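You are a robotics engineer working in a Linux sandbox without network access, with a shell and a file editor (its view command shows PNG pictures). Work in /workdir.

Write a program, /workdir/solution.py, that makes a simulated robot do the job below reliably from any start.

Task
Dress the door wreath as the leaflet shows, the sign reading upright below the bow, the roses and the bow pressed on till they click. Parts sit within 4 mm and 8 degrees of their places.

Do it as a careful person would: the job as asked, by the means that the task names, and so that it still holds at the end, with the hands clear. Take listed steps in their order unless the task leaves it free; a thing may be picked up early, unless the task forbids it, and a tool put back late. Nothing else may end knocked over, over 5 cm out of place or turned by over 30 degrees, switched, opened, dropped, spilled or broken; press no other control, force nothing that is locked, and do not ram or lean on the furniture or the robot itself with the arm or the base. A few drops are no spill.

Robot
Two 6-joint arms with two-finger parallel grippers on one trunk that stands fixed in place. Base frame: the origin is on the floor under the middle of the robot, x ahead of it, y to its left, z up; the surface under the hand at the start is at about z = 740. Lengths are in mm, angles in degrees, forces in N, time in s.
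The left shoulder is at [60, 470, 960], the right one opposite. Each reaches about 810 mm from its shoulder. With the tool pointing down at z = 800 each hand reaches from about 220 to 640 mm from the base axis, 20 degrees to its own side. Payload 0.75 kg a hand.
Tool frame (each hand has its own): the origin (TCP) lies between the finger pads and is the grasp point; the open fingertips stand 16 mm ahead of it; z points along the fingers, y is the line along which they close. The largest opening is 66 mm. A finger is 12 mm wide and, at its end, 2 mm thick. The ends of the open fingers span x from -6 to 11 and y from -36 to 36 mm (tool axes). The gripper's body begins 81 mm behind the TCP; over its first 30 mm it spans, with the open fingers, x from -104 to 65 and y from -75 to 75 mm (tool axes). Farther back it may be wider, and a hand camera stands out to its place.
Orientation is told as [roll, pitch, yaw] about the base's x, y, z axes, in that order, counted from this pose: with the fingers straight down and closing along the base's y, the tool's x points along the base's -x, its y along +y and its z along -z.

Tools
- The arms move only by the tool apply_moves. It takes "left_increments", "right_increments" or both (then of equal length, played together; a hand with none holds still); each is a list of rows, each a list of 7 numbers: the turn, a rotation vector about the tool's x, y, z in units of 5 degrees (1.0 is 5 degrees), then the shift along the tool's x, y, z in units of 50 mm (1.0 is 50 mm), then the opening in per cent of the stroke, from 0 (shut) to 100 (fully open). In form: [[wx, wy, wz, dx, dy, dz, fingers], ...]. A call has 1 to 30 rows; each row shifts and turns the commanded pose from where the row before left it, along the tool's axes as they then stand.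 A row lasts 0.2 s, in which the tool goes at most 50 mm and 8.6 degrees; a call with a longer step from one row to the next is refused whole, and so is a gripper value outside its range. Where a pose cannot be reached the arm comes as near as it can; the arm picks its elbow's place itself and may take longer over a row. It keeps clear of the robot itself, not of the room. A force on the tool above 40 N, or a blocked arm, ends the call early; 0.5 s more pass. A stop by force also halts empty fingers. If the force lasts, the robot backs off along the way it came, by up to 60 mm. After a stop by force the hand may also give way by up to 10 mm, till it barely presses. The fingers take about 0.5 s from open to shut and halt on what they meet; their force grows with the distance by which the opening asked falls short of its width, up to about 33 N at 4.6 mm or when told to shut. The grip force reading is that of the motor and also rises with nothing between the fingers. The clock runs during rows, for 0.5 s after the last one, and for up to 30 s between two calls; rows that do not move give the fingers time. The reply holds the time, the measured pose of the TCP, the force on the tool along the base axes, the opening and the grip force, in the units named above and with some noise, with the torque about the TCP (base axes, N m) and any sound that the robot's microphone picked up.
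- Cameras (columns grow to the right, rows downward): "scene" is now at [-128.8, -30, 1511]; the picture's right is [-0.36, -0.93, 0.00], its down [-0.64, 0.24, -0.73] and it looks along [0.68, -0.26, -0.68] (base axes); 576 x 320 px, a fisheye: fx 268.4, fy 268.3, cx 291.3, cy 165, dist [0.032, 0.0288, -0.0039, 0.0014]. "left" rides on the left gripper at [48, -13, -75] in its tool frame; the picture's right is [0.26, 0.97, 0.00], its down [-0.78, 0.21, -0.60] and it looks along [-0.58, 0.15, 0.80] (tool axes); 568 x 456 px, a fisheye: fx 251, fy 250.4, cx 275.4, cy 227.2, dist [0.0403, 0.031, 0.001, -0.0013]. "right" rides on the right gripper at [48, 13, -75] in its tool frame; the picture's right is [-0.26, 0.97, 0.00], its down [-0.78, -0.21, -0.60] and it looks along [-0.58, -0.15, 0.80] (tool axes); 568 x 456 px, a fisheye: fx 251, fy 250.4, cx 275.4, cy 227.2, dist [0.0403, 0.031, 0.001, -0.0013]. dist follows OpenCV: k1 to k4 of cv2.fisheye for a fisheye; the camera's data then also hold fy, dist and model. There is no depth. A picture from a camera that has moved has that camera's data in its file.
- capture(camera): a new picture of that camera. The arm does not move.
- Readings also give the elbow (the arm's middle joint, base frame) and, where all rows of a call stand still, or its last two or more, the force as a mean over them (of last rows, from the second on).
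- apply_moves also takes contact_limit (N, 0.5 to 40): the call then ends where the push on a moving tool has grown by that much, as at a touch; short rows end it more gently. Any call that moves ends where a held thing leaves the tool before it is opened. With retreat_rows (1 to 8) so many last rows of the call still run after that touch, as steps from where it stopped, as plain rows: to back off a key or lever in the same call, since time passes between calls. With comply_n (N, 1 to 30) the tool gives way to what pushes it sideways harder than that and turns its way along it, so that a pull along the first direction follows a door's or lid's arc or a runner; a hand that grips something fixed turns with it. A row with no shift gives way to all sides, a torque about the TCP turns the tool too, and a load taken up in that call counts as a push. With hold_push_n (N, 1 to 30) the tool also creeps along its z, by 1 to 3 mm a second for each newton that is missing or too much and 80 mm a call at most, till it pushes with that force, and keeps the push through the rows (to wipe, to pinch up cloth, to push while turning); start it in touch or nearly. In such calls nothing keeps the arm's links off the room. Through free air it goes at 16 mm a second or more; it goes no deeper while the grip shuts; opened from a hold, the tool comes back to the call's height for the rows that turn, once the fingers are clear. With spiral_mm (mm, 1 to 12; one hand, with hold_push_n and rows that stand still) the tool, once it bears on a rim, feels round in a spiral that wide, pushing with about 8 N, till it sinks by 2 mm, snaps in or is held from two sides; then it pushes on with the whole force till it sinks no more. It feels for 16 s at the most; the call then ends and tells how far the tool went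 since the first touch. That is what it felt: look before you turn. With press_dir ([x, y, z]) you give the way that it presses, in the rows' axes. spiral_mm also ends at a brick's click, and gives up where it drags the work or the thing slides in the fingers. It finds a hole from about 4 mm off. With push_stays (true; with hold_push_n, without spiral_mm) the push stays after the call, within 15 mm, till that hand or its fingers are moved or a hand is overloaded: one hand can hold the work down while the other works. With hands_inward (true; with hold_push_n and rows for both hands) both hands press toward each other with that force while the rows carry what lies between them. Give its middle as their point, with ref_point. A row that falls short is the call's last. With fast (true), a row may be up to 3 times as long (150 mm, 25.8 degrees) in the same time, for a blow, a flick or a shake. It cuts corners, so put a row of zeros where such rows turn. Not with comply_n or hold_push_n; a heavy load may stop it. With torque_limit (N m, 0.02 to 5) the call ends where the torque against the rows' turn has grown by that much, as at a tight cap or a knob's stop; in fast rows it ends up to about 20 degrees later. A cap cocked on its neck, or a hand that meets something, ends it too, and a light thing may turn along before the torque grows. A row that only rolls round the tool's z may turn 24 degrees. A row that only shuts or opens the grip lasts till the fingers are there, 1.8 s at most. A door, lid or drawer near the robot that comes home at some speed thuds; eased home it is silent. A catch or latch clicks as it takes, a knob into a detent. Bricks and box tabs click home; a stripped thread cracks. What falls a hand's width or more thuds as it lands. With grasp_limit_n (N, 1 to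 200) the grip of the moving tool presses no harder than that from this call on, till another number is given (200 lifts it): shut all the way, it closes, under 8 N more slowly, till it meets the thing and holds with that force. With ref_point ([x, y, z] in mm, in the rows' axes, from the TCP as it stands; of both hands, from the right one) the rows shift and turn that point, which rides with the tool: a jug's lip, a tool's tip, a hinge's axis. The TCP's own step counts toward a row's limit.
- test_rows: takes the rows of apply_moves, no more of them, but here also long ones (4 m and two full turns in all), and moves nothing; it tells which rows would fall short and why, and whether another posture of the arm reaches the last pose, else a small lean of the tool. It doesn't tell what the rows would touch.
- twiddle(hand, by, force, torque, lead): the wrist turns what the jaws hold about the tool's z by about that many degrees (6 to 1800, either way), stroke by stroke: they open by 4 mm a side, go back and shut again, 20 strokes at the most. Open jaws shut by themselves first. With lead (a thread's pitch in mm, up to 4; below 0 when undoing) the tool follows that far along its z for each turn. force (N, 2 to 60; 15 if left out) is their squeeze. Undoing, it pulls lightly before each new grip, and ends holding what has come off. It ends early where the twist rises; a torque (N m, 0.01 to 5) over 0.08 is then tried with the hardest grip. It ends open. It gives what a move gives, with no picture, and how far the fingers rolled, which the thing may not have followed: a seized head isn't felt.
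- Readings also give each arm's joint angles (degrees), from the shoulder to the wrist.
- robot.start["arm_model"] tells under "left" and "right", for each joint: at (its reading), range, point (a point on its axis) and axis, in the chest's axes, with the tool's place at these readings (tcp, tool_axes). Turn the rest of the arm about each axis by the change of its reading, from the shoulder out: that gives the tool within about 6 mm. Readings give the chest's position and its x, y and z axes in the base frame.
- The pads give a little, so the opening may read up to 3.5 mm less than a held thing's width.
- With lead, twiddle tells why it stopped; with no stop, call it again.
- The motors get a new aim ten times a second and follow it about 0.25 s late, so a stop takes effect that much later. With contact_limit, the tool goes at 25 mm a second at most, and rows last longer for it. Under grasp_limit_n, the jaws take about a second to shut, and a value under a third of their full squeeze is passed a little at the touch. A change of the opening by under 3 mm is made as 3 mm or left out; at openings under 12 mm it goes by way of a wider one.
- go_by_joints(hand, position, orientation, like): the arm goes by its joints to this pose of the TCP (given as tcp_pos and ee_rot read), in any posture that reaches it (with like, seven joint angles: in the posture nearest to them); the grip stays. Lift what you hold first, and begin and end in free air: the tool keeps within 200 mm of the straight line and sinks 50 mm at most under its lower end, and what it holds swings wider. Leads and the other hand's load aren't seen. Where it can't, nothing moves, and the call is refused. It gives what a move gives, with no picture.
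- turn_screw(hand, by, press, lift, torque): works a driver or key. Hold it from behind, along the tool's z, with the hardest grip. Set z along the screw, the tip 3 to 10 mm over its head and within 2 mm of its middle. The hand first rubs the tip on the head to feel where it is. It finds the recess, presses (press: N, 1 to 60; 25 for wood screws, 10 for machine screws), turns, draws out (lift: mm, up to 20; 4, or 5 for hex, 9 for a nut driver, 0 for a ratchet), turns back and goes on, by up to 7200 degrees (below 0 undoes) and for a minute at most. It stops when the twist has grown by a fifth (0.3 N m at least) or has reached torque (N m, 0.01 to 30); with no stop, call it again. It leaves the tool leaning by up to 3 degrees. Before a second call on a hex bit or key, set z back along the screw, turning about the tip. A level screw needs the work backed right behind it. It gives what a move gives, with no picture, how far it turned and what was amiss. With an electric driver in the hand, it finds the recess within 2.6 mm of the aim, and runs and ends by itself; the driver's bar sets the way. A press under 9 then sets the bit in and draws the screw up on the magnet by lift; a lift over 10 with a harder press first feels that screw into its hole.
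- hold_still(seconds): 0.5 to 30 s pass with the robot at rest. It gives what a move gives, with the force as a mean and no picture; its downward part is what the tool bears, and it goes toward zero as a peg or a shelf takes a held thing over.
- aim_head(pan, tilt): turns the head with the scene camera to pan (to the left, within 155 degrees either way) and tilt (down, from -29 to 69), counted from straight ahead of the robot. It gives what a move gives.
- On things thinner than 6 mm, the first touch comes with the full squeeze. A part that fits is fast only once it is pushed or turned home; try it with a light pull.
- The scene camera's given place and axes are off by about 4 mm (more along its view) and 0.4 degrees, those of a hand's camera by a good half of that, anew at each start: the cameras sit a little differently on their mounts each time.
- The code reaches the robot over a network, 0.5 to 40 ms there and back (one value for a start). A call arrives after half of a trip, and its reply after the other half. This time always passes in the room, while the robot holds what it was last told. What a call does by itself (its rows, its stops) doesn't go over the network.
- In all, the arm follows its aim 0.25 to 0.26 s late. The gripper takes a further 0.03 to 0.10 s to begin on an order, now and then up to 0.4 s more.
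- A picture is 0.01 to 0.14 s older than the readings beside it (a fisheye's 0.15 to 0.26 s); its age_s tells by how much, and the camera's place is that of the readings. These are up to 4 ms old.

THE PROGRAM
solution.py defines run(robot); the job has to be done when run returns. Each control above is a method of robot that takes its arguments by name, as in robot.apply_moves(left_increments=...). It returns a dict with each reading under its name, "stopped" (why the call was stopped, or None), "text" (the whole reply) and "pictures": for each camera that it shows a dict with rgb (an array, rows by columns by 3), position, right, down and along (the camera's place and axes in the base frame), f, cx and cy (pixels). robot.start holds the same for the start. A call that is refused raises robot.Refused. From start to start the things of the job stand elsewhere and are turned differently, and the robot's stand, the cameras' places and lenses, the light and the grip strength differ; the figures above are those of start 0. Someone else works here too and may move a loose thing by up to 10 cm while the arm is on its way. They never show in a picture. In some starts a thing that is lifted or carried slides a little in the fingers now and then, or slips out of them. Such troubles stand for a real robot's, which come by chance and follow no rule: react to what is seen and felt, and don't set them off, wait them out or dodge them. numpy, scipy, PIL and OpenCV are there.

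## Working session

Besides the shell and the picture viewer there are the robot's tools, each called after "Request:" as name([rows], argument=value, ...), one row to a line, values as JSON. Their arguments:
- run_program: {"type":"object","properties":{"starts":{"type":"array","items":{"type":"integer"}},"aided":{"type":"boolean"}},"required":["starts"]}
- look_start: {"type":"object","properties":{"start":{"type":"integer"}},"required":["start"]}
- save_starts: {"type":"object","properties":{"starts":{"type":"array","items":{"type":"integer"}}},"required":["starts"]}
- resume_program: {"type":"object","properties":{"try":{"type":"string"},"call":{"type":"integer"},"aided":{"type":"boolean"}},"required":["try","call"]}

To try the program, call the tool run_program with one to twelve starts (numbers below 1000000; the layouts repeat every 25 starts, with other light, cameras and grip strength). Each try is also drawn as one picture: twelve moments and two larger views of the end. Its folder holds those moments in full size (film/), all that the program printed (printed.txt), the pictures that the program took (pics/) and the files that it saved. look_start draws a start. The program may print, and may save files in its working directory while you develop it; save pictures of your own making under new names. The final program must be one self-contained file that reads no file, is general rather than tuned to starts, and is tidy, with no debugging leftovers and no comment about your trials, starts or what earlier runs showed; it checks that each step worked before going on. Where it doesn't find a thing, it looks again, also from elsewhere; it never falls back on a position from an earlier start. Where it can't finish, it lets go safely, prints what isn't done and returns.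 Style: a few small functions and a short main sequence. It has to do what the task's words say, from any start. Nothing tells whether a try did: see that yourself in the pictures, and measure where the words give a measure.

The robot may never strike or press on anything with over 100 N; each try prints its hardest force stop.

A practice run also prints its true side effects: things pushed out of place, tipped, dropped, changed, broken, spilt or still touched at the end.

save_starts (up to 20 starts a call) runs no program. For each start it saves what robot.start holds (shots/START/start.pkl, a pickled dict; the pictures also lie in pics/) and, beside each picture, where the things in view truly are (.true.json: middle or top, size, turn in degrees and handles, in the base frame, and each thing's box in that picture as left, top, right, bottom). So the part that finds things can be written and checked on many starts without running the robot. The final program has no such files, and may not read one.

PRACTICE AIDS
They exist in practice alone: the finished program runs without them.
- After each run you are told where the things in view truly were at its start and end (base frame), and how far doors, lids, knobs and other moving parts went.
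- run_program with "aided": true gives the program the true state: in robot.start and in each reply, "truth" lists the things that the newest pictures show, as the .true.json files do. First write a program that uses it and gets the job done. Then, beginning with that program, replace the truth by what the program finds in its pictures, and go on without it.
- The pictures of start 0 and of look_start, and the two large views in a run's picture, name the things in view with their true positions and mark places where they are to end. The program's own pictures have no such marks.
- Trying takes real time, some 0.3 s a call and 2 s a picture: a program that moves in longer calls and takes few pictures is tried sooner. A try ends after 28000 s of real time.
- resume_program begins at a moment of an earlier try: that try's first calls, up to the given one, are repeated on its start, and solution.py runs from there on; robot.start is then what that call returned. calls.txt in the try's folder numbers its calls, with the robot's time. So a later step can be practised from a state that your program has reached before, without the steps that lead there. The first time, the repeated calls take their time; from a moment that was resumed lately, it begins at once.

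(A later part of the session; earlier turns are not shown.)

```bash
cd /workdir; cat dev/src/h_bench.py dev/src/i_moves.py
```

```text
# --------------------------------------------------------------- the work bench

BOARD_PINS = [(x, y) for x in (-130, -45, 40) for y in (-190, -275, -360)] + [(133, -297)]
BATTENS = [(x, y) for x in range(-140, -89, 10) for y in (205, 325)]


class Bench:
    """What is known of the board, the ring, the parts on it and the loose parts."""

    def __init__(self, robot):
        self.robot, self.arms = robot, [Arm(robot, "right"), Arm(robot, "left")]
        self.board, self.ring, self.placed, self.sightings = None, None, [], []

    def nearest_arm(self, place):
        return min(self.arms, key=lambda arm: norm(arm.shoulder - place))

    def use(self, arm):
        """Send the other arm out of this one's way."""
        for other in self.arms:
            if other is not arm:
                other.home()
        return arm

    def seat(self, kind, pegs):
        return self.ring @ seat_on_ring(kind, pegs)

    def missing(self, kind):
        return len(kind.seats) - sum(other is kind for other, _ in self.placed)

    def on_ring(self):
        return [(kind, self.seat(kind, pegs)) for kind, pegs in self.placed]

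    def candidates(self, kind):
        """(rough pose, score) of what looks like a loose part of a kind, the surest first."""
        return sorted(((pose, score) for other, pose, score in self.sightings if other is kind), key=lambda found: -found[1])

    def loose(self):
        return [(kind, pose) for kind in LEAFLET_ORDER for pose, score in self.candidates(kind)[:self.missing(kind)] if score > SURE]

    def forget(self, kind, pose):
        self.sightings = [seen for seen in self.sightings if not same_part(kind, pose, *seen[:2])]

    def obstacles(self, kind=None, pose=None):
        """Cylinders around all that stands on the table, or around what is near a part."""
        others = [part for part in self.loose() if not same_part(kind, pose, *part)] + self.on_ring()
        fixed = [(self.ring, 100 * heading(np.arange(0, 360, 15)), 22, DISC - 4), (self.ring, PEGS, 3, PEG_TOP),
                 (self.board, np.array(BOARD_PINS + BATTENS) @ np.eye(2, 3), 3, BOARD + 8)]
        rows = np.concatenate([cylinders(others)] + [[[x, y, radius, top] for x, y, _ in apply(frame, points)]
                                                     for frame, points, radius, top in fixed])
        return rows if pose is None else rows[norm(rows[:, :2] - pose[:2, 3]) < 200]

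    def plausibility(self, kind, places):
        """Less than one on the ring and beyond the board's left, near and far edges, where other things are."""
        x, y, _ = np.moveaxis(apply(inverse(self.board), places), -1, 0)
        on_ring = abs(norm((places - self.ring[:3, 3])[..., :2]) - 100) < 45
        return np.where(on_ring & (kind is ROSETTE), 0.3, np.where(on_ring | (x > 190) & (y > -230) | (y > 420) | (x < -190), 0.5, 1))

    def note(self, arm, views):
        """Take in what an arm's survey shows."""
        self.follow_ring(views)
        region = grid(self.board[:3, 3] + [30, -270 * arm.side, 0], (300, 380))
        found = spot(views, region, self.plausibility, {kind: self.missing(kind) for kind in LEAFLET_ORDER}, self.on_ring())
        self.sightings = found + [(kind, pose, score) for kind, pose, score in self.sightings
                                  if arm.side * (pose[1, 3] - self.board[1, 3]) > 40
                                  and not any(same_part(kind, pose, *seen[:2]) for seen in found)]
        TRACE("note", arm.name, [(k.name[:3], *middle_of(k, p)[:2].round().astype(int).tolist(), round(float(s), 2)) for k, p, s in found if s > SURE])

    def survey(self, arm, attempt=0):
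        middle = self.board[:3, 3] + 10 * UP + 40 * min(attempt, 1) * heading(140 * attempt)
        self.note(arm, survey_views(self.use(arm), middle))

    def bare_pegs(self):
        covers = {peg: max(top for *_, top in kind.bulk) for kind, pegs in self.placed for peg in pegs}
        return [solid + PEGS[peg] for peg in range(8) if covers.get(peg, 0) < 20 for solid in peg_solids(covers.get(peg, 0))]

    def follow_ring(self, views):
        """Fit the ring's pose to the views; search for it where it is not at its last place."""
        marks = self.bare_pegs() + [apply(seat_on_ring(kind, pegs), solid) for kind, pegs in self.placed
                                    if kind in (SIGN, RED, WHITE) for solid in kind.solids]

        def tried(place, yaw):
            guess = shift([*place[:2], DISC]) @ turn("z", yaw)
            return refine(views, marks, trimming, guess, [5, 5, 1, 0.3, 0.3, 3], (12, 8, 5, 3, 3))

        pose, score = tried(self.ring[:3, 3], yaw_of(self.ring))
        if score < SURE:
            place = ring_centre(views, self.ring[:3, 3], 150)[0]
            turns = range(-36, 37, 6) if self.missing(SIGN) == 0 else range(-20, 21, 5)
            pose, score = best([(pose, score + 0.05)] + [tried(place, yaw_of(self.ring) + angle) for angle in turns])
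        TRACE("ring", round(score, 2), pose[:3, 3], round(yaw_of(pose), 1), (pose - self.ring)[:3, 3], ring=pose, draw=(views[-1:], marks, pose))
        if score < FAINT:
            raise Trouble("the ring is not in sight")
        self.ring = pose

    def inspect(self, kind, guess, arm=None):
        """The pose of a part as close views show it near a guess, or None."""
        near = middle_of(kind, guess)
        arm = self.use(arm or self.nearest_arm(near))
        views = close_views(arm, near, 200 if kind is SIGN else 150)
        pose, score = recognise(kind, views, near)
        TRACE("inspect", kind.name, round(score, 2), pose[:3, 3], round(tilt_of(pose)), round(yaw_of(pose)), draw=(views, kind, pose), part=(kind, pose))
        self.forget(kind, guess)
        if score > 0.3:
            self.forget(kind, pose)
            self.sightings.append((kind, pose, 1))
            return pose


def same_part(kind, pose, other, other_pose):
    return kind is other and norm((middle_of(kind, pose) - middle_of(kind, other_pose))[:2]) < kind.radius + 10


def scene_ring(robot):
    """The ring's middle as the head's camera shows it."""
    for pan, tilt in ((0, 48), (25, 40), (-25, 40)):
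        robot.aim_head(pan=pan, tilt=tilt)
        robot.hold_still(seconds=0.5)
        centre, score = ring_centre([View(robot.capture(camera="scene")["pictures"]["scene"])], (490, 0), (250, 350))
        TRACE("scene", centre, score)
        if score > 0.08:
            return centre
    raise Trouble("the ring is not in sight")


def get_bearings(bench):
    """Calibrate both arms on the ring, bring them into one frame, and survey the table."""
    for arm in bench.arms:
        arm.home()
    rings, centre = {}, scene_ring(bench.robot)
    for attempt in range(8):
        arm = next((arm for arm in bench.arms if arm not in rings), None)
        if arm:
            views = ring_views(arm, centre)
            arm.home()
            errors, ring, scores = calibrate(arm, views, centre)
            before, centre = centre, scene_ring(bench.robot)
            TRACE("calibrate", arm.name, errors, np.round(scores, 2), ring[:3, 3])
            if norm(centre - before) > 8:
                rings = {}
            elif min(scores) > 0.3 - 0.07 * attempt:
                arm.errors, rings[arm] = errors, ring
    if len(rings) < 2:
        raise Trouble("the arms could not be calibrated on the ring")
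    right, left = bench.arms
    bench.ring = rings[right]
    left.base = bench.ring @ turn("z", 45 * np.rint((yaw_of(rings[left]) - yaw_of(bench.ring)) / 45)) @ inverse(rings[left])
    views = {arm: survey_views(bench.use(arm), centre - 15 * UP) for arm in bench.arms}
    bench.board = find_board(views[right] + views[left], centre)
    TRACE("board", bench.board[:3, 3], yaw_of(bench.board))
    for arm in bench.arms:
        bench.note(arm, views[arm])


# ---------------------------------------------------------------- handling

GRIP_FORCE = 20
SEARCH = [(0, 0), (0, 0), (3, 0), (-3, 0), (0, 3), (0, -3), (5.5, 0), (-5.5, 0)]  # mm along and across the line of sight


def lifted(pose, height):
    return shift(height * UP) @ pose


def grab(arm, kind, tool):
    """Come down from above a tool pose and close the fingers on a part."""
    tips = (5, 0, 16)
    arm.settle(lifted(tool, HOVER), tips, 1.5)
    arm.line(tool, 10, free=False)
    arm.settle(tool, tips, 1.2)
    arm.fingers(0, grasp_limit_n=GRIP_FORCE)
    TRACE("grab", kind.name, arm.width, apply(arm.tool(), tips) - apply(tool, tips), arm.joints)
    if abs(arm.width - kind.width) > 3 + kind.width / 10:
        raise Trouble(f"the fingers did not close on the {kind.name} as they should")


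def release(arm, kind):
    """Open the fingers and rise clear of what they held."""
    arm.fingers(min(arm.width + 8, 66))
    arm.load = None
    arm.fingers(opening(kind))
    arm.line(arm.raised(arm.tool(), arm.tool()[2, 3] + HOVER), 10)


def pick(bench, arm, kind, pose, reach, grasp):
    """Take a loose part; reach is the tool's pose in the part's frame, grasp what it is once the part has straightened."""
    bench.use(arm).fingers(opening(kind))
    arm.travel(lifted(pose @ reach, HOVER))
    view = arm.look()
    seen, score = refine([view], kind.solids, kind.feature, pose, [2, 2, 1, 1, 1, 2], (12, 8, 5, 3), shift(middle_of(kind, pose)))
    TRACE("last look", kind.name, round(score, 2), (seen - pose)[:3, 3], draw=([view], kind, seen), part=(kind, seen))
    if score < FAINT:
        raise Trouble(f"the {kind.name} is no longer where it was")
    grab(arm, kind, seen @ reach)
    bench.forget(kind, pose)
    held = inverse(grasp if kind.play else inverse(seen) @ arm.tool())
    arm.load, arm.held = kind, shift([0, -apply(held, kind.grip * UP + 13 * UP * (kind.width > 40))[1], 0]) @ held
    arm.line(arm.raised(arm.tool(), arm.tool()[2, 3] + HOVER), 10, free=False)
    arm.look()


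def steer(arm, goal, within=0.8):
    """Bring the held part to a pose through free air."""
    arm.line(goal @ inverse(arm.held), 10)
    arm.settle(goal @ inverse(arm.held), arm.held[:3, 3], within)


def sink(arm, goal):
    """Lower the held part toward a pose; how far it stays above it."""
    arm.line(goal @ inverse(arm.held), 5, free=False)
    return (arm.tool() @ arm.held - goal)[2, 3]


def set_down(bench, arm, goal):
    kind = arm.load
    arm.travel(lifted(goal, HOVER) @ inverse(arm.held))
    arm.look()
    steer(arm, lifted(goal, 8), 1.5)
    for depth in (1, 3):
        if sink(arm, lifted(goal, -depth)) < 1.5:
            TRACE("set down", depth, (arm.tool() @ arm.held - goal)[:3, 3])
    release(arm, kind)
    bench.sightings.append((kind, goal, 1))


def aim(bench, arm, pegs, like, views):
    """The seat's pose as the newest views show its pegs."""
    views.append(arm.look())
    seat = bench.seat(arm.load, pegs)
    bench.ring, score = refine(views[-2:], bench.bare_pegs(), whiteness, bench.ring, [2, 2, 1, 0.3, 0.3, 1], (8, 5, 3, 3), shift(seat[:3, 3]))
    TRACE("aim", round(score, 2), (bench.seat(arm.load, pegs) - seat)[:3, 3], draw=(views[-1:], bench.bare_pegs(), bench.ring), ring=bench.ring, part=(arm.load, arm.tool() @ arm.held))
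    if score < 0.15:
        bench.follow_ring(views[-1:])
    return bench.seat(arm.load, pegs) @ like


def press_home(arm, seat):
    """Press harder and harder till the part clicks."""
    for force in (10, 14, 18, 22, 26):
        if not arm.clicked:
            arm.press(seat @ inverse(arm.held), force)
            TRACE("press", force, arm.clicked, (arm.tool() @ arm.held - seat)[:3, 3])
    arm.follow([arm.joints], free=False)
    return arm.clicked


def thread(bench, arm, pegs, like):
    """Lower the held part onto its pegs, feeling round where it lands on their tips; tells whether it went home."""
    kind, arm.clicked = arm.load, False
    clearance = PEG_TOP - DISC - 11.5 * kind.clicks
    arm.travel(arm.raised(bench.seat(kind, pegs) @ like @ inverse(arm.held)))
    views = [arm.look()]
    bench.follow_ring(views)
    for along, across in SEARCH:
        steer(arm, lifted(bench.seat(kind, pegs) @ like, clearance + 9), 2)
        seat = aim(bench, arm, pegs, like, views)
        sight = bearing(seat[:3, 3] - views[-1].pose[:3, 3])
        seat = shift(along * heading(sight) + across * heading(sight + 90)) @ seat
        steer(arm, lifted(seat, clearance + 5))
        TRACE("hover", (arm.tool() @ arm.held - seat)[:3, 3], arm.joints, look=arm, pegs=pegs)
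        lag = sink(arm, lifted(seat, clearance - 9.5))
        TRACE("sink", lag)
        if lag < 5.5:
            home = press_home(arm, seat) if kind.clicks else sink(arm, lifted(seat, -0.5)) < 4
            TRACE("home", home, (arm.tool() @ arm.held - seat)[:3, 3])
            if home:
                return True
        arm.line(lifted(arm.tool(), (seat - arm.tool() @ arm.held)[2, 3] + clearance + 9), 5, free=False)
    return False


def let_go(bench):
    """Set down what a hand still holds, on a free patch if it can, and open the fingers."""
    for arm in bench.arms:
        try:
            if arm.load and arm.width > arm.load.width / 2:
                arm.line(arm.raised(arm.tool()), 15, free=False)
                attitude = arm.tool() @ arm.held
                goals = [(pose, extra) for rest, extra in ((np.eye(4), 0), (attitude, 5))
                         for pose in resting_places(bench, arm.load, rest, arm.shoulder * [6, 0.5, 0.8])]
                index, like, _ = best_goal(bench, arm, goals)
                set_down(bench, arm, goals[index][0] @ like)
        except Trouble:
            pass
        arm.load = None
        arm.fingers(min(arm.width + 20, 66))
        arm.travel(arm.raised(arm.tool()))


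def carry(bench, kind, pose, goals_by_preference):
    """Pick a part up for the first list of (goal, cost) that it can be brought to; the arm and that list."""
    goals = []
    for more in goals_by_preference:
        goals = goals + more
        arm, reach, grasp, cost = best_grasp(bench, kind, pose, goals) if goals else (None, None, None, np.inf)
        TRACE("plan", kind.name, len(goals), arm and arm.name, round(cost, 1))
        if cost < HARD:
            pick(bench, arm, kind, pose, reach, grasp)
            return arm, goals
    raise Trouble(f"the {kind.name} is out of reach")


def move_aside(bench, kind, guess, keep_off):
    pose = bench.inspect(kind, guess)
    if pose is not None:
        near = bench.nearest_arm(pose[:3, 3]).shoulder * [7, 0.5, 0.8]
        arm, goals = carry(bench, kind, pose, ([(goal, 0) for goal in resting_places(bench, kind, attitude, near, keep_off)]
                                               for attitude in (np.eye(4), pose)))
        index, like, _ = best_goal(bench, arm, goals)
        set_down(bench, arm, goals[index][0] @ like)


def pull(bench, peg, step):
    """Slide the ring by one of its pegs, or by the rose on it."""
    rose = [(kind, seat_on_ring(kind, pegs)) for kind, pegs in bench.placed if kind.clicks and peg in pegs]
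    kind, local = rose[0] if rose else (PEG, shift(PEGS[peg]))
    handle, moved = bench.ring @ local, copy(bench)
    moved.ring = shift(step) @ bench.ring
    arm, cost = min(((arm, table(bench, arm, kind, handle) + table(moved, arm, kind, shift(step) @ handle)) for arm in bench.arms),
                    key=lambda option: option[1].min())
    TRACE("pull", peg, step, arm.name, cost.min())
    if cost.min() > HARD:
        raise Trouble("the ring is out of reach")
    grasp = local @ grasps(kind).reshape(-1, 4, 4)[cost.argmin()]
    bench.use(arm).fingers(opening(kind))
    arm.travel(arm.raised(bench.ring @ grasp))
    bench.follow_ring([arm.look()])
    arm.line(lifted(bench.ring @ grasp, HOVER))
    grab(arm, kind, bench.ring @ grasp)
    arm.line(shift(step) @ arm.tool(), 6, free=False)
    bench.ring = shift(step) @ bench.ring
    release(arm, kind)
    bench.follow_ring(close_views(arm, bench.ring[:3, 3], 230))


def draw_ring(bench, toward, reluctance=40):
    """Slide the ring over the free middle of the board toward a place; loose parts in its way are moved first."""
    for _ in range(3):
        legs, centre = [], bench.ring[:3, 3]
        for peg in range(2, 7):
            for length in range(15, 140, 5):
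                step = length * heading(yaw_of(bench.ring) + 45 * peg)
                sweep = np.array([[*(centre + share * step)[:2], 126, DISC] for share in (0.4, 0.7, 1)])
                x, y, _ = apply(inverse(bench.board), centre + step)
                blockers = [part for part in bench.loose() if (gaps(cylinders([part]), sweep) < cylinders([part])[:, 2]).any()]
                gain = norm(centre[:2] - toward) - norm((centre + step)[:2] - toward)
                legs += [(peg, step, sweep, blockers, gain - reluctance * len(blockers))] * bool(x > -75 and abs(y) < 58)
        peg, step, sweep, blockers, gain = best(legs + [(None, None, None, None, 12)])
        if peg is None:
            return
        for kind, pose in blockers:
            move_aside(bench, kind, pose, sweep + [0, 0, 20, 0])
        pull(bench, peg, step)
```

```bash
cd /workdir; cat dev/src/j_main.py dev/src/x_log.py; cat tmp/hl.py tmp/h1.py tmp/h2.py dev/e12.py dev/lib.py dev/n.sh dev/mk.sh dev/show.py
```

```text
# ------------------------------------------------------------------ the job

def find(bench, kind, attempt):
    """The pose of a loose part of a kind; both hands look, and from other places, where the first look fails."""
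    likely = [bench.nearest_arm(pose[:3, 3]) for pose, score in bench.candidates(kind)[:1] if score > SURE]
    for again, arms in enumerate((likely, bench.arms, bench.arms)):
        for arm in arms:
            bench.survey(arm, attempt + again)
        sure = [pose for other, pose in bench.loose() if other is kind]
        sure.sort(key=lambda pose: norm(pose[:3, 3] - bench.ring[:3, 3]))
        first = attempt % max(len(sure), 1)
        for guess in sure[first:] + sure[:first] + [pose for pose, _ in bench.candidates(kind)[len(sure):len(sure) + 2 * again]]:
            pose = bench.inspect(kind, guess)
            if pose is not None:
                return pose
    raise Trouble(f"no loose {kind.name} is in sight")


def bring_within_reach(bench, kind, pegs, attempt):
    """Draw the ring toward the arm on the part's side where the seat is a strain for it."""
    for pose, _ in bench.candidates(kind)[:1]:
        arm = bench.nearest_arm(pose[:3, 3])
        costs = {arm: onward(bench, arm, kind, bench.seat(kind, pegs)).min() for arm in bench.arms}
        TRACE("reach", kind.name, pegs, arm.name, list(costs.values()))
        if costs[arm] > EASY:
            draw_ring(bench, np.array([300, -120 * arm.side]), 40 if min(costs.values()) < HARD / 2 else 3)


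def check_seat(bench, arm, kind, pegs):
    """Where the part is seen after it was let go at its seat, and whether that is well within the bounds."""
    views = close_views(arm, bench.seat(kind, pegs)[:3, 3], 200 if kind is SIGN else 150)
    bench.placed.append((kind, pegs))
    try:
        bench.follow_ring(views)
    finally:
        bench.placed.pop()
    seat = bench.seat(kind, pegs)
    pose, score = best(fitted(kind, views, seat @ turn("z", angle), (8, 5, 3, 3), 2.5)
                       for angle in ([0] if kind.period == 6 or kind is SIGN else [0, -12, 12, -24, 24]))
    error = inverse(seat) @ pose
    TRACE("check", kind.name, round(score, 2), error[:3, 3], round(tilt_of(error), 1), round(wrap(yaw_of(error), kind.period), 1), draw=(views, kind, pose), part=(kind, pose), ring=bench.ring)
    if score < FAINT:
        raise Trouble(f"the {kind.name} is not seen at its place")
    return pose, norm(error[:3, 3]) < 3.5 and tilt_of(error) < 7 and abs(wrap(yaw_of(error), kind.period)) < 5


def advance(bench, kind, pegs, pose):
    """Take a part to its seat, or to a resting place from where it can go on; its pose then, and whether it is seated."""
    seat = bench.seat(kind, pegs)
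    options = chain([[(seat, 0)]], (stopovers(bench, kind, attitude, seat) for attitude in (np.eye(4), pose)))
    arm, goals = carry(bench, kind, pose, options)
    index, like, cost = best_goal(bench, arm, goals)
    TRACE("goal", index, round(cost, 1))
    if cost > HARD:
        raise Trouble(f"the {kind.name} lies badly in the fingers")
    if index > 0:
        set_down(bench, arm, goals[index][0] @ like)
        return bench.inspect(kind, goals[index][0] @ like), False
    if not thread(bench, arm, pegs, like):
        raise Trouble(f"the {kind.name} would not go onto its peg")
    release(arm, kind)
    return check_seat(bench, arm, kind, pegs)


def mount(bench, kind, pegs):
    """Fill one seat; tells whether that worked."""
    pose = None
    for attempt in range(10):
        try:
            if pose is None:
                bring_within_reach(bench, kind, pegs, attempt)
                pose = find(bench, kind, attempt)
            pose, seated = advance(bench, kind, pegs, pose)
            if seated:
                bench.placed.append((kind, pegs))
                return True
        except Trouble as trouble:
            TRACE("TROUBLE", trouble)
            pose = None
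            let_go(bench)
    return False


def main(robot):
    bench = Bench(robot)
    KEEP["bench"] = bench
    get_bearings(bench)
    try:
        draw_ring(bench, np.array([330, 0]))
    except Trouble as trouble:
        TRACE("TROUBLE", trouble)
        let_go(bench)
    for kind in LEAFLET_ORDER:
        for pegs in kind.seats:
            if not mount(bench, kind, pegs):
                print("not done:", kind.name, pegs)
                return
    for arm in bench.arms:
        arm.home()
    print("done")


# ---- development logging
import pickle, time, traceback, os
LOG=[]; KEEP={}; STATE={'n':0,'truth':[],'img':0,'t0':time.time(),'caps':0}
np.set_printoptions(precision=1,suppress=True,linewidth=250,legacy='1.25') if np.__version__[0]=='2' else np.set_printoptions(precision=1,suppress=True,linewidth=250)
def say(*a): print(f'[{STATE["n"]}]',*a,file=open('notes.txt','a'))
KN={'red rose head':RED,'white rose head':WHITE,'leaf rosette':ROSETTE,'gold bow':BOW,'hanging loop':LOOP,'welcome sign':SIGN}
def tpose(t):
    k=KN[t['name']]; off={BOW:[12,0,0],LOOP:[-31.5,0,0],ROSETTE:[0,4.2,0]}.get(k,[0,0,0]); z=t['foot_top_z'][0]
    return shift([*t['centre'][:2],z])@turn('z',t['yaw']+90)@shift(off)
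def crop(view,c,half,solids=(),n=240):
    eye=view.pose[:3,3]; d=np.asarray(c,float)-eye; D=norm(d); d/=D
    r=np.cross(d,[0,0,1.]); r/=norm(r); u=np.cross(r,d); a=np.linspace(-half,half,n)
    uv=view.project(c+a[None,:,None]*r-a[:,None,None]*u).astype(np.float32)
    im=cv2.remap((np.clip(view.colour,0,1)*255).astype(np.uint8),uv,None,cv2.INTER_CUBIC)
    if len(solids):
        P,N,_=outline(view.project,solids,4.0); ok=sample(view.clear,view.project(P))[0]>.9; Q=P-eye; Q=Q*(D/np.maximum(Q@d,1e-3))[:,None]
        for x,y in zip((Q@r)[ok],(Q@u)[ok]):
            if abs(x)<half and abs(y)<half: cv2.circle(im,(int(round((x+half)/(2*half)*(n-1))),int(round((half-y)/(2*half)*(n-1)))),1,(0,255,255),-1)
    return im
def TRACE(*a,draw=None,ring=None,part=None,look=None,pegs=None):
  try:
    a=[round(float(x),2) if isinstance(x,(float,np.floating)) else x for x in a]; T=STATE['truth']
    if look is not None and T:
        STATE['spy'].capture(camera=look.name); T=STATE['truth']; R=STATE.get('ring'); b=KEEP['bench']
        if R is not None:
            seat=R@turn('z',45*np.rint((yaw_of(b.ring)-yaw_of(R))/45))@seat_on_ring(look.load,pegs); c=[t for t in T if KN.get(t['name']) is look.load and t['foot_top_z'][0]>790]
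            if c: t=min(c,key=lambda t:norm(tpose(t)[:2,3]-seat[:2,3])); a+=['TRUE',(tpose(t)-seat)[:3,3],'tilt',t['tilt'],'yaw',round(wrap(t['yaw']+90-yaw_of(seat),look.load.period))]
    if ring is not None and STATE.get('ring') is not None: a+=['ringerr',(ring-STATE['ring'])[:2,3],round(wrap(yaw_of(ring)-yaw_of(STATE['ring']),45),1)]
    if part is not None:
        c=[t for t in T if KN.get(t['name']) is part[0]]
        if c: t=min(c,key=lambda t:norm(tpose(t)[:3,3]-part[1][:3,3])); a+=['parterr',(part[1]-tpose(t))[:3,3],'T',t['tilt'],'yaw',round(wrap(yaw_of(part[1])-t['yaw']-90,part[0].period))]
    if draw is not None:
        V,k,P=draw; S=[apply(P,s) for s in getattr(k,'solids',k)]; pts=np.concatenate(S); c=(pts.min(0)+pts.max(0))/2; half=max(50,1.15*norm(pts-c).max())
        os.makedirs('draw',exist_ok=True)
        for v in V[:3]:
            STATE['img']+=1; im=crop(v,c,half,S); cv2.putText(im,f'{STATE["img"]} {a[0]}',(2,12),0,.45,(255,255,0),1); cv2.imwrite(f'draw/{STATE["img"]}.jpg',im[...,::-1])
        a+=[f'#{STATE["img"]}']
    say(*a)
    if a[0]=='TROUBLE': print(STATE['n'],a[1])
  except Exception: say('trace failed',a,traceback.format_exc()[-300:])
class Spy:
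    def __init__(s,robot): s.r=robot; s.start=robot.start; s.Refused=robot.Refused
    def __getattr__(s,name):
        def call(**kw):
            r=getattr(s.r,name)(**kw); STATE['n']+=1
            if name=='capture':
                STATE['caps']+=1; STATE['truth']=r.get('truth',[])
                for t in STATE['truth']:
                    if 'vine' in t['name']: STATE['ring']=shift([*t['centre'][:2],DISC])@turn('z',t['yaw']+90)
            h=[l for l in r['text'].split('\n') if 'heard' in l]
            if h or r['stopped']: say('   >>',h,r['stopped'])
            LOG.append((name,kw,{k:v for k,v in r.items() if k!='pictures'})); return r
        return call
def run(robot):
    spy=STATE['spy']=Spy(robot); t=time.time()
    try: main(spy)
    except Exception: say(traceback.format_exc()); print(traceback.format_exc()[-600:])
    finally:
        say('real time',time.time()-t,'cpu',time.process_time(),'pictures',STATE['caps'])
        pickle.dump(LOG,open('log.pkl','wb'))
exec(open('/workdir/dev/lib.py').read())
KK={k.name:k for k in LEAFLET_ORDER}
def samples(*kinds):
    for f in sorted(glob.glob('tmp/H*.pkl')):
        for s in pickle.load(open(f,'rb')):
            if not kinds or KK[s['kind']] in kinds: yield KK[s['kind']],s
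def err(held,true,grasp,k):
    """estimate minus truth in a level frame: along lean, across, up ; roll, pitch, yaw"""
    up=true[:3,2]; y=np.array([0,1.,0]); f=np.cross(y,up); f/=norm(f); f=f if f[2]-f[0]>0 else -f; F=np.array([f,np.cross(up,f),up])
    r=F@rotvec(held@inverse(true))
    if k.width>40: r=F@np.degrees(np.cross(up,held[:3,2]))
    return np.r_[F@(held-true)[:3,3],r]
def stats(name,E):
    E=np.array(E); print(f'{name:22s} n={len(E)} med',np.median(E,0).round(1),'mad',(1.48*np.median(abs(E-np.median(E,0)),0)).round(1),'rms',np.sqrt((E**2).mean(0)).round(1),'>2.5:',(norm(E[:,:2])>2.5).sum())
def hview(p,ztop=4,margin=5):
    v=mkview(*p[:5]); v.name,v.tool,w=p[5]; v.hide(v.tool,[s[s[:,2]<ztop] for s in finger_solids(w)],margin); return v
def centred(k,held): return shift([0,-apply(held,(k.grip+13*(k.width>40))*UP)[1],0])@held
exec(open('/workdir/tmp/hl.py').read())
E={}
for k,s in samples():
    e=err(s['held0'],s['true'],s['grasp'],k); E.setdefault(k.name,[]).append(e)
    if k in(BOW,LOOP) or abs(e[:3]).max()>3 or s['cost']>8: print(s['n'],s['i'],k.name[:5],'tilt',round(arccos(-s['grasp'][2,2])),'T',round(tilt_of(s['pose'])),'play',round(norm(rotvec(inverse(s['aim'])@s['pose']))),e.round(1),round(s['cost']))
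for k,e in E.items(): stats(k,e)
exec(open('/workdir/tmp/hl.py').read())
E={}
for k,s in samples(RED,WHITE,LOOP,BOW):
    C=[mkview(*p) for p,_ in s['close']]; P=[mkview(*p) for p,_ in s['pre']]
    if tilt_of(s['pose'])>10: continue
    def add(name,pose): E.setdefault((k.name,name),[]).append(err(centred(k,inverse(s['closed'])@pose),s['true'],s['grasp'],k))
    add('0 close',s['pose']); p1,_=fitted(k,C,s['pose']); add('1 close new',p1); F=shift(middle_of(k,p1))
    add('2 both pre',refine(P,k.solids,k.feature,p1,[2,2,1.5,1,1,2],(12,8,5,3),F)[0])
    add('3 last pre',refine(P[1:],k.solids,k.feature,p1,[1.5,1.5,1,1,1,2],(12,8,5,3),F)[0])
    add('4 all',refine(C+P,k.solids,k.feature,p1,[2,2,1.5,1,1,2],(12,8,5,3),F)[0])
for k in sorted(E): stats(k[0][:5]+' '+k[1],E[k])
def main(robot):
    bench=KEEP['bench']=Bench(robot); get_bearings(bench); R=STATE['ring']
    fix=R@turn('z',45*np.rint((yaw_of(bench.ring)-yaw_of(R))/45))@inverse(bench.ring)
    for a in bench.arms: a.base=fix@a.base
    bench.ring=fix@bench.ring; bench.board=fix@bench.board
    rng=np.random.default_rng(int(robot.start['left_tcp_pos'][0]*10)); OUT=[]; REC=[]
    def look(a):
        a.send([],rest=1); r=robot.capture(camera=a.name); v=View(r['pictures'][a.name],a)
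        REC.append(((r['pictures'][a.name]['rgb'],v.pose,v.focus,v.centre,v.dist,(a.name,v.tool,a.width)),r['truth'])); return v
    Arm.look=look
    for n,kind in enumerate([RED,WHITE,BOW,LOOP,RED,WHITE,BOW,LOOP,ROSETTE,RED,WHITE,BOW,WHITE]):
        try:
            C=[p for k,p in bench.loose() if k is kind]
            if not C: bench.survey(bench.arms[kind is ROSETTE]); C=[p for k,p in bench.loose() if k is kind]
            if not C: continue
            REC[:]=[]; pose=bench.inspect(kind,C[rng.integers(len(C))])
            if pose is None: continue
            close=list(REC); arm=bench.nearest_arm(pose[:3,3]); want=rng.choice([30,35,40,45]) if kind.width>40 or kind is BOW else rng.choice([15,25,35,45])
            cost,aim_,i=min(((c.min(),a_,c.argmin()) for a_,e in plays(bench,kind,pose) for c in [table(bench,arm,kind,a_)+e+((TILTS-want)/6)**2+rng.random((60,1))]),key=lambda o:o[0])
            if cost>30: say('no grasp',kind.name); continue
            grasp=grasps(kind).reshape(-1,4,4)[i]; tool=aim_@grasp
            arm.fingers(opening(kind)); arm.travel(arm.raised(tool)); REC[:]=[]; arm.look(); arm.line(lifted(tool,HOVER),25); v=arm.look(); pre=list(REC)
            grab(arm,kind,tool); closed=arm.tool(); held=inverse(grasp if kind.play else inverse(pose)@closed); arm.load,arm.held=kind,held
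            bench.forget(kind,pose); REC[:]=[]; arm.look()
            arm.line(arm.raised(arm.tool(),arm.tool()[2,3]+HOVER),10,free=False); arm.look()
            arm.line(arm.raised(arm.tool())); q=arm.joints.copy(); arm.look()
            arm.follow([q+[0,0,0,0,22,0]]); arm.look(); arm.follow([q+[0,0,0,-28*np.sign(q[3]),10,0]]); arm.look(); arm.follow([q])
            goals=[(bench.seat(kind,(p,)),rng.random()*2) for p in range(8)]; i,like,c=best_goal(bench,arm,goals)
            if c<HARD: arm.travel(lifted(goals[i][0]@like,19 if kind.clicks else 30)@inverse(held)); arm.look()
            OUT.append(dict(kind=kind.name,pose=pose,close=close,pre=pre,closed=closed,grasp=grasp,aim=aim_,hand=list(REC),errors=arm.errors))
            goals=[(p,rng.random()*2) for p in resting_places(bench,kind,np.eye(4),arm.shoulder*[7.5,0.6,0.8]+rng.normal(0,50,3))]; i,like,c=best_goal(bench,arm,goals)
            set_down(bench,arm,goals[i][0]@like); arm.look(); TRACE('after set down',kind.name,c,part=(kind,goals[i][0]@like))
        except Trouble as t:
            TRACE('TROUBLE',t); let_go(bench)
        pickle.dump(OUT,open('hand.pkl','wb'))
import sys, glob, pickle, time
sys.path.insert(0,'/workdir/dev')
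for f in sorted(glob.glob('/workdir/dev/src/[a-w]_*.py')): exec(compile(open(f).read(),f,'exec'))
TRACE=lambda *a,**k:None
from view import sheet
from truths import truth as truth0
np.set_printoptions(precision=2,suppress=True,linewidth=220)
class Rb:
    def __init__(s,start): s.start=start
def shot(n): return pickle.load(open(f'/workdir/shots/{n}/start.pkl','rb'))
def rgb(v): return (np.clip(v.colour,0,1)*255).astype(np.uint8)
def crop(view,c,half,solids=(),n=300,gamma=1,solids2=()):
    eye=view.pose[:3,3]; d=np.asarray(c,float)-eye; D=norm(d); d/=D
    r=np.cross(d,[0,0,1.]); r/=norm(r); u=np.cross(r,d); a=np.linspace(-half,half,n)
    uv=view.project(c+a[None,:,None]*r-a[:,None,None]*u).astype(np.float32)
    im=cv2.remap(rgb(view),uv,None,cv2.INTER_CUBIC)
    if gamma!=1: im=(255*(im/255.)**gamma).astype(np.uint8)
    for S,col in((solids,(0,255,255)),(solids2,(255,0,255))):
      if len(S):
        P,N,_=outline(view.project,S,3.0); ok=sample(view.clear,view.project(P))[0]>.9; Q=P-eye; Q=Q*(D/(Q@d))[:,None]
        for x,y,o in zip(Q@r,Q@u,ok): cv2.circle(im,(int(round((x+half)/(2*half)*(n-1))),int(round((half-y)/(2*half)*(n-1)))),1 if o else 0,col,-1)
    return im
def mkview(im,pose,focus,centre,dist,hand=None):
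    v=View(dict(rgb=im,f=focus[0],fy=focus[1],cx=centre[0],cy=centre[1],dist=list(dist),position=pose[:3,3],right=pose[:3,0],down=pose[:3,1],along=pose[:3,2]))
    if hand is not None: v.name,v.tool=hand[:2]; v.hide(v.tool,finger_solids(hand[2]),6)
    return v
def data(n,tag='020'):
    o=pickle.load(open(f'/workdir/runs/{tag}_start{n}/views.pkl','rb'))
    return dict(scene=mkview(*o['scene'][0]),truth=o['scene'][1],survey=[mkview(*p) for p,_ in o['survey']],close=[(t,[mkview(*p) for p,_ in V],[x for _,x in V]) for t,V in o['close']])
def runlog(tag): return pickle.load(open(glob.glob(f'/workdir/runs/{tag}')[0]+'/log.pkl','rb'))
def u8(x): return (np.clip(x,0,1)*255).astype(np.uint8)
KN={'red rose head':RED,'white rose head':WHITE,'leaf rosette':ROSETTE,'gold bow':BOW,'hanging loop':LOOP,'welcome sign':SIGN}
def tpose(t):
    k=KN[t['name']]; off={BOW:[12,0,0],LOOP:[-31.5,0,0],ROSETTE:[0,4.2,0]}.get(k,[0,0,0]); z=t['foot_top_z'][0]
    if k is LOOP and z in(748,739): z+=1
    return shift([*t['centre'][:2],z])@turn('z',t['yaw']+90)@shift(off)
def data2(n,tag='021'):
    o=pickle.load(open(f'/workdir/runs/{tag}_start{n}/views.pkl','rb'))
    T={}
    for a,V in o['survey'].items():
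        for p,tr in V:
            for t in tr: T[t['name'],tuple(t['centre'])]=t
    return dict(scene=mkview(*o['scene'][0]),truth=list(T.values()),survey={a:[mkview(*p) for p,_ in V] for a,V in o['survey'].items()},close=[(t,V) for t,V in o['close']],cal=o['cal'],start=o['start'])
def tboard(n):
    b=[t for t in truth0(n%25) if 'board' in t['name']][0]; return shift(b['centre'])@turn('z',b['yaw']+90)
#!/bin/bash
# usage: n.sh run start from to [regex]
awk -v a=$3 -v b=$4 'match($0,/^\[[0-9]+\]/){n=substr($0,2,RLENGTH-2)+0} n>=a&&n<=b' /workdir/runs/$(printf %03d $1)_start$2/notes.txt | tr -s ' ' | sed 's/\[ /[/g; s/ \]/]/g; s/hanging loop/loop/; s/leaf rosette/rosette/; s/\. / /g; s/\.\]/]/g' | grep -E "${5:-.}" | cut -c1-${W:-170}
#!/bin/bash
cd /workdir; cat dev/src/[a-w]_*.py dev/src/x_log.py "$@" > solution.py; python3 -m py_compile solution.py
import sys,cv2,glob,numpy as np
sys.path.insert(0,'/workdir/dev')
from view import sheet
ims=[]; d=None
for a in sys.argv[1:]:
    if '_' in a: r,s=a.split('_'); d=glob.glob(f'/workdir/runs/{int(r):03d}_start{s}')[0]; continue
    lo,*hi=a.split('-')
    for i in range(int(lo),int((hi or [lo])[0])+1):
        im=cv2.imread(f'{d}/draw/{i}.jpg')
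        if im is not None: ims.append(im[...,::-1])
sheet(ims,min(6,len(ims)),'/workdir/tmp/a.png')
```

View /workdir/start0/pics/000_scene.png

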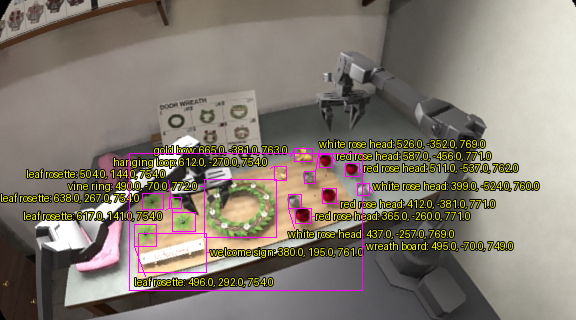

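```bash
cd /workdir; ls runs | tail -20; ls runs/022_start7; cat tmp/h0.py; cat dev/view.py; python3 tmp/h1.py | tail -8
```

```text
021_start0
021_start1
021_start10
021_start11
021_start2
021_start3
021_start4
021_start5
021_start6
021_start7
021_start8
021_start9
022_start7
023_start0
023_start13
023_start16
023_start21
023_start3
023_start5
023_start8
calls.txt
draw
film
film.png
log.pkl
notes.txt
pics
printed.txt
solution.py
exec(open('/workdir/dev/lib.py').read())
KK={k.name:k for k in LEAFLET_ORDER}; CEN={RED:(0,0,21.8),WHITE:(0,0,20.3),BOW:(-12,0,14),LOOP:(31.5,0,5.2),ROSETTE:(0,-4.2,5)}
OUT=[]
for f in sorted(glob.glob('runs/023_start*/hand.pkl')):
    n=int(f.split('start')[1].split('/')[0])
    for i,s in enumerate(pickle.load(open(f,'rb'))):
        k=KK[s['kind']]; held0=inverse(s['grasp'] if k.play else inverse(s['pose'])@s['closed']); obs=[]
        for p,T in s['hand'][1:]:
            tool=p[5][1]; c=apply(tool@held0,CEN[k]); t=[t for t in T if KN.get(t['name']) is k and norm(t['centre']-c)<20]
            if t: obs.append((tool,t[0]))
        def H(x): return shift([5,0,8])@shift(x[:3],x[3:])@shift([-5,0,-8])@held0
        def res(x):
            r=[x[3:]/30]
            for tool,t in obs:
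                P=tool@H(x); r+=[(apply(P,CEN[k])-t['centre'])/1.,[(tilt_of(P)-t['tilt'])/.6]]
                if k.width<40 and t['tilt']<12: r+=[[wrap(yaw_of(P)-t['yaw']-90,k.period)/.7]]
            return np.concatenate(r)
        if len(obs)<4: print('few',n,i,k.name,len(obs)); continue
        sol=min((least_squares(res,x0) for x0 in(np.zeros(6),[0,0,0,5,5,0],[0,0,0,-5,5,0],[0,0,0,0,-5,0])),key=lambda s:s.cost)
        s.update(n=n,i=i,true=H(sol.x),held0=held0,cost=sol.cost); OUT.append(s)
    pickle.dump(OUT,open(f'tmp/H{n}.pkl','wb')); OUT=[]
import pickle, cv2, numpy as np, sys, glob
def caps(run):
    d=glob.glob(f'/workdir/runs/{run}*')[0]
    L=pickle.load(open(d+'/log.pkl','rb'))
    return [(e[1],e[4]['pictures'][e[1]],e[3]) for e in L if e[0]=='cap']
def sheet(ims,cols,out,scale=1,labels=None):
    ims=[cv2.resize(np.ascontiguousarray(i),None,fx=scale,fy=scale,interpolation=cv2.INTER_CUBIC) for i in ims]
    h=max(i.shape[0] for i in ims); w=max(i.shape[1] for i in ims)
    rows=(len(ims)+cols-1)//cols
    S=np.zeros((rows*h,cols*w,3),np.uint8)
    for k,i in enumerate(ims):
        if i.ndim==2: i=np.dstack([i]*3)
        S[k//cols*h:k//cols*h+i.shape[0],k%cols*w:k%cols*w+i.shape[1]]=i
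        if labels: cv2.putText(S,str(labels[k]),(k%cols*w+3,k//cols*h+16),0,0.55,(255,255,0),2)
    cv2.imwrite(out,S[...,::-1])
if __name__=='__main__':
    C=caps(sys.argv[1]); cols=int(sys.argv[2]); sc=float(sys.argv[3]); idx=[int(a) for a in sys.argv[4:]] or range(len(C))
    sheet([C[i][1]['rgb'][::-1,::-1] if C[i][0]!='scene' else C[i][1]['rgb'] for i in idx],cols,'/workdir/tmp/a.png',sc,list(idx))
8 7 leaf  tilt 25 T 1 play 0 [-7.3 -2.1 -1.4  0.8  0.6 -1.3] 22
8 9 white tilt 45 T 1 play 0 [ 3.2  2.7  1.   0.6 -1.   0. ] 5
8 10 white tilt 35 T 1 play 0 [ 1.1 -2.8  2.5  1.3 -1.  -0. ] 14
red rose               n=21 med [ 0.2 -0.  -0.1 -0.5  0.5 -0. ] mad [1.4 2.5 1.3 2.1 1.2 0. ] rms [1.5 2.7 1.2 2.6 1.  0. ] >2.5: 11
white rose             n=27 med [0.3 1.2 0.1 0.3 0.3 0. ] mad [1.2 1.8 0.7 0.8 0.7 0. ] rms [1.5 1.9 0.9 1.  0.9 0. ] >2.5: 10
bow                    n=14 med [ 0.4 -0.7 -0.  -0.4 -0.3 -0.2] mad [1.8 2.4 2.2 6.7 0.3 0.8] rms [1.7 2.3 1.5 6.1 1.4 1.8] >2.5: 9
hanging loop           n=13 med [-0.4  0.  -0.8  0.4  0.8  0.2] mad [0.9 1.3 0.6 0.9 1.1 3.4] rms [1.6 1.3 0.9 0.9 1.1 5.2] >2.5: 5
leaf rosette           n=7 med [-0.2 -1.1 -0.2  0.3 -0.2 -0.2] mad [6.2 1.6 1.1 0.7 0.3 0.9] rms [5.7 3.9 0.8 0.6 0.4 2.5] >2.5: 6
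```

```bash
cd /workdir; grep -n "spiral\|hold_push\|comply" dev/*.py | cut -c1-220; W=200 dev/n.sh 22 7 0 3000 "hover|sink|home|press|TROUBLE|check" | head -150
```

```text
[213] hover [0.5 0.3 25.4] [59.7 46 65.9 1.1 52.4 -9] TRUE [-2 0.8 25] tilt 1 yaw 0
[214] sink 2.41
[215] home True [0.7 0.5 0.7]
[235] check rosette 0.47 [-0.1 -0.1 -0.2] 0.7 -0.2 ringerr [-2.1 3.7] -0.2 parterr [-1.5 3.1 -1.2] T 0 yaw 0 #18
[291] hover [0.2 0.5 25.5] [52 54.7 54.5 -12.4 37.6 20.2] TRUE [0 -1.4 25] tilt 0 yaw 0
[292] sink 0.67
[293] home False [2.7 -1.6 9.7]
[300] hover [0.5 0.1 26.2] [52.5 51 65.9 -24.1 22.4 30] TRUE [-1 0.6 25] tilt 1 yaw 0
[301] sink 1.58
[302] home True [0.2 0.2 2.4]
[321] check rosette 0.43 [-0.2 -0.3 -0.3] 0.1 -1.4 ringerr [-1.7 2.8] -0.4 parterr [-1.3 3.4 -0.5] T 0 yaw 0 #34
[374] TROUBLE the ring is not in sight
[452] hover [0.5 0.5 25.8] [55.7 29.6 96.5 -17.3 44.8 54.5] TRUE [1.9 0.6 25] tilt 1 yaw 0
[453] sink 0.31
[454] home True [0.4 0.1 0.5]
[474] check rosette 0.44 [0.7 -0.3 -0.3] 0.2 1.3 ringerr [-1.1 3.6] 0.5 parterr [-1.7 3.3 -0.1] T 0 yaw 0 #57
[532] hover [0.3 -0.2 25.8] [41.3 46.5 64.2 -3.5 56.7 2.6] TRUE [-0.1 0.2 24] tilt 2 yaw 0
[533] sink 1.77
[534] home False [2.6 -2.3 9.6]
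[542] hover [-0.1 0.7 25.5] [41 44.1 69.4 -2.9 51.1 2.1] TRUE [-3.1 3.2 25] tilt 1 yaw 0
[543] sink 1.71
[544] home True [2 -0.8 2.2]
[564] check rosette 0.44 [0.2 -0.3 -0.2] 0.6 -2.9 ringerr [-1.4 3] 0.3 parterr [-1.6 2.6 -0.1] T 0 yaw 0 #73
[625] hover [-0.5 0.2 25.3] [47 48.6 62.5 10.7 59.9 -47.8] TRUE [-1 -1 25] tilt 1 yaw 0
[626] sink 2.43
[627] home True [1.5 0.3 2]
[647] check sign 0.76 [0.1 -0.4 0] 2.1 0.1 ringerr [-0.7 2.5] 0.3 parterr [-1.6 3.1 -0.1] T 0 yaw 0 #87
[710] hover [-0.3 0 24.2] [44 59.1 44.4 10.8 46 -17.1] TRUE [1.6 0.5 20] tilt 3 yaw 2
[711] sink -0.15
[712] home True [-1.4 -1.8 -0.1]
[729] check loop 0.36 [-1 -0.9 0.2] 8.6 -4.2 ringerr [-0.9 3.3] 0.1 parterr [-1.7 2.4 12.9] T 9 yaw 1 #101
[756] hover [-0.5 0.1 25.2] [46.3 50.4 61.1 -14.1 39.4 24.9] TRUE [0.7 -1 25] tilt 0 yaw -5
[757] sink 5.4
[758] home False [1.8 -0.8 3.8]
[768] hover [0.1 0.6 25.9] [45 54.7 50.7 -6.9 50.7 14]
[769] sink 1.7
[770] home False [1.8 -1.7 7.6]
[777] hover [0.2 0.2 26.5] [44.5 58.8 42 -5.1 57.6 10.9]
[778] sink 2.27
[779] home False [0.5 -1.9 5.1]
[790] hover [-0.3 0.3 24.5] [44.8 57.1 45.7 -5.5 55.6 11.4]
[791] sink 9.76
[801] hover [0.3 0.1 24.8] [44 56.7 46.4 -4.6 54.9 9.7]
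[802] sink 2.12
[803] home False [-0.3 1.3 3.8]
[813] hover [0.3 0.2 24.4] [44.6 57.8 44.4 -6.1 55.9 12.6]
[814] sink 3.91
[815] home False [3.5 1.9 4.3]
[822] hover [-0 0.1 26.5] [44.1 60.6 38.3 -5.5 59.6 11]
[823] sink 6.33
[833] hover [-0.1 -0.1 28] [44.1 55.2 49.1 -4.5 52.7 9.3]
[834] sink 11.06
[835] TROUBLE the loop would not go onto its peg
[950] hover [-0.2 -0.3 26.6] [44.1 47 69.9 -7.1 26.9 11.4] TRUE [-2.5 0.8 28] tilt 6 yaw -1
[951] sink 1.92
[952] home True [0.9 -0.2 1.9]
[972] check loop 0.35 [-1.4 1.9 -2.3] 3.5 -4.1 ringerr [-2.6 2.4] 0.2 parterr [-3.5 5.3 7.7] T 9 yaw -2 #138
[1033] hover [0.5 0 14.7] [26.9 44.2 79 60.9 50.4 -100.7] TRUE [0.1 -4.5 12.5] tilt 2 yaw -2
[1034] sink 10.16
[1041] hover [0.3 -0.4 14.8] [26.4 44.3 79.5 62.6 50.9 -101.9] TRUE [0.1 -3.5 12.5] tilt 2 yaw -2
[1042] sink 7.55
[1052] hover [-0 0.1 14.3] [26.7 44.7 78.9 62.8 50.9 -101.8] TRUE [-1.1 -4.2 12.5] tilt 2 yaw -1
[1053] sink 9.71
[1059] hover [-0.4 -0.1 15.5] [26 44.3 79.6 63.3 51.8 -103.8] TRUE [-3.1 1.8 14.5] tilt 0 yaw -2
[1060] sink 1.93
[1061] press 10 False [1.2 -1.5 1.3]
[1062] press 14 False [1.3 -1.5 1.1]
[1063] press 18 True [1.1 -1.5 -0]
[1064] home True [1 -1.7 -0]
[1084] check red rose 0.53 [0.4 -0.4 -0.1] 1.6 0.9 ringerr [-1.3 2] -0.3 parterr [-1.6 1.7 -0.4] T 0 yaw 3 #158
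[1149] hover [0 -0.6 13.3] [61.5 49.9 58.8 -0.1 41.2 0.2] TRUE [1.5 0.1 11.5] tilt 2 yaw 1
[1150] sink 4.97
[1151] press 10 False [0.7 -0.5 0.6]
[1152] press 14 True [0.5 -0.9 0.1]
[1153] home True [0.3 -0.8 0.1]
[1173] check red rose 0.55 [0.5 -0.6 0.3] 0.9 0.8 ringerr [-2.2 2.1] -0.3 parterr [-1.8 1.8 -1.6] T 0 yaw -1 #172
[1238] hover [0.9 1.4 18.5] [43.6 52.5 48.7 0.6 62.5 -5.5] TRUE [-1.5 -2.1 13.5] tilt 12 yaw -3
[1239] sink 7.44
[1250] hover [0.6 -0.2 13.7] [44.3 52.3 50 -0.8 60.3 -4.1] TRUE [-2.5 1.9 8.5] tilt 15 yaw 2
[1251] sink 6.02
[1257] hover [-0 -0.7 14.4] [44.3 54.1 46.4 -0.5 62.8 -2.2] TRUE [-0.5 5.9 9.5] tilt 15 yaw 0
[1258] sink 4.99
[1259] press 10 False [2.5 -4.1 -3.8]
[1260] press 14 False [2.1 -4.6 -3.9]
[1261] press 18 False [1.8 -5.1 -4.3]
[1262] press 22 False [1.3 -6 -4.4]
[1263] press 26 False [0.7 -6.9 -4.9]
[1264] home True [0.6 -7 -4.5]
[1284] check red rose 0.56 [1.3 1 -0.4] 2.2 -2.2 ringerr [-1.4 3] -0.3 parterr [-1 3.7 -0.4] T 0 yaw 2 #192
[1340] hover [0.1 -0.5 14.1] [53.1 41.1 71 3.5 63.8 9.5] TRUE [0.9 1.5 9.5] tilt 7 yaw -3
[1341] sink 3.21
[1342] press 10 False [0.8 -0.9 -0.1]
[1343] press 14 False [0.9 -0.8 -0.2]
[1344] press 18 False [0.9 -0.8 -0.4]
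[1345] press 22 False [0.7 -0.7 -0.5]
[1346] press 26 True [0 0 -1.9]
[1347] home True [-0.2 0.6 -1.9]
[1367] check red rose 0.51 [0.3 -0.5 -0] 0.9 -2.1 ringerr [-1.8 2.9] 0.3 parterr [-1.3 1.9 -0.7] T 0 yaw 0 #206
[1478] hover [-0.2 0.1 13.7] [62.1 53.7 55.8 -27.5 37.1 36] TRUE [2.5 1.1 9.5] tilt 6 yaw 1
[1479] sink 10.62
[1485] hover [-0.1 -0 16.2] [62.4 54.3 53.2 -26.3 41.2 34.2] TRUE [-0.5 -0.9 12.5] tilt 6 yaw 1
[1486] sink 2.99
[1487] press 10 False [-1.1 1.6 -1.2]
[1488] press 14 False [-1.2 1.6 -1.4]
[1489] press 18 False [-1.1 1.6 -1.5]
[1490] press 22 False [-1.3 1.2 -1.7]
[1491] press 26 False [-1.4 1.1 -1.9]
[1492] home False [-1.5 1.7 -1.1]
[1498] hover [-0.4 -0.7 14.4] [61.8 54.9 51.7 -22.9 42.1 31] TRUE [1.5 -1.9 11.5] tilt 5 yaw 2
[1499] sink 6.55
[1506] hover [0.3 0.1 15.3] [62 57.6 44.1 -19.4 51.7 27.2] TRUE [-3.5 -4.9 13.5] tilt 8 yaw 1
[1507] sink 2.33
[1508] press 10 False [-0.7 0.3 -2.6]
[1509] press 14 False [-1.2 -0.3 -2.9]
[1510] press 18 False [-3.2 -2.8 -4.7]
[1511] press 22 False [-4 -4.1 -6.1]
[1512] press 26 False [-5.3 -6 -10.4]
[1513] home False [-5.4 -5.3 -9.8]
[1522] TROUBLE the right arm stopped short: out of reach
[1600] hover [0.3 -0.4 15.8] [63.8 53.8 57.6 -41.5 35.7 49.8] TRUE [4.8 1.1 9.5] tilt 10 yaw -2
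[1601] sink 5.73
[1609] hover [-0.3 0.4 15.3] [63 51.6 63.3 -44.9 28.3 55.7] TRUE [3.8 2.1 8.5] tilt 12 yaw -2
[1610] sink 3.63
[1611] press 10 False [0.6 0.3 0.6]
[1612] press 14 False [0.9 0.6 0.4]
[1613] press 18 False [0.9 0.6 0.3]
[1614] press 22 False [0.9 0.5 0.2]
[1615] press 26 False [1 0.4 0.3]
[1616] home False [0.7 1.2 0.8]
[1627] hover [-0.4 0.2 14.3] [62.8 50.9 66.7 -54.8 23.6 65.6] TRUE [6.8 4.1 7.5] tilt 14 yaw -2
[1628] sink 5.03
[1629] press 10 False [3.2 0.8 5.6]
[1630] press 14 False [3.2 0.7 5.4]
[1631] press 18 False [2.9 0.4 4.7]
[1632] press 22 False [3.5 0.4 5.3]
[1633] TROUBLE the right arm stopped short: stopped in row 2 (right hand): the force on the tool passed its limit at 43 N (the readings are from after the stop); the commanded pose is now the measured
[1713] hover [-0.3 0.2 13.4] [62.5 53 57.9 -30.7 34.7 42.7] TRUE [-0.2 2.1 11.5] tilt 5 yaw 0
[1714] sink 2.09
[1715] press 10 False [-0.3 -0.5 0.4]
[1716] press 14 True [-0.5 -0.8 -0.7]
[1717] home True [-0.8 -0.8 -0.6]
[1735] check white rose 0.48 [0.5 -0.2 0.3] 0.9 -1.1 ringerr [-1.8 2.8] -0.2 parterr [-1.8 2.5 -0.7] T 0 yaw 0 #258
[1792] hover [0.2 -0.4 13.2] [64.9 40.2 73.8 -11.3 57 -13.7] TRUE [2.9 -1.2 9.5] tilt 11 yaw -1
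[1793] sink 8.13
[1801] hover [-0.3 -0.1 14.3] [64.8 39.3 74.9 -10.8 56 -13.2] TRUE [0.9 -2.2 12.5] tilt 11 yaw -2
[1802] sink 6.58
[1810] hover [-0 0.1 14.7] [64.6 38.6 76.3 -10.7 53.5 -12.2] TRUE [1.9 -0.2 12.5] tilt 11 yaw -3
[1811] sink 6.21
[1819] hover [-0.5 0 14] [63.2 34.5 84.6 -6.7 43.7 -15.6] TRUE [-1.1 -5.2 12.5] tilt 8 yaw -3
[1820] sink 6.56
```

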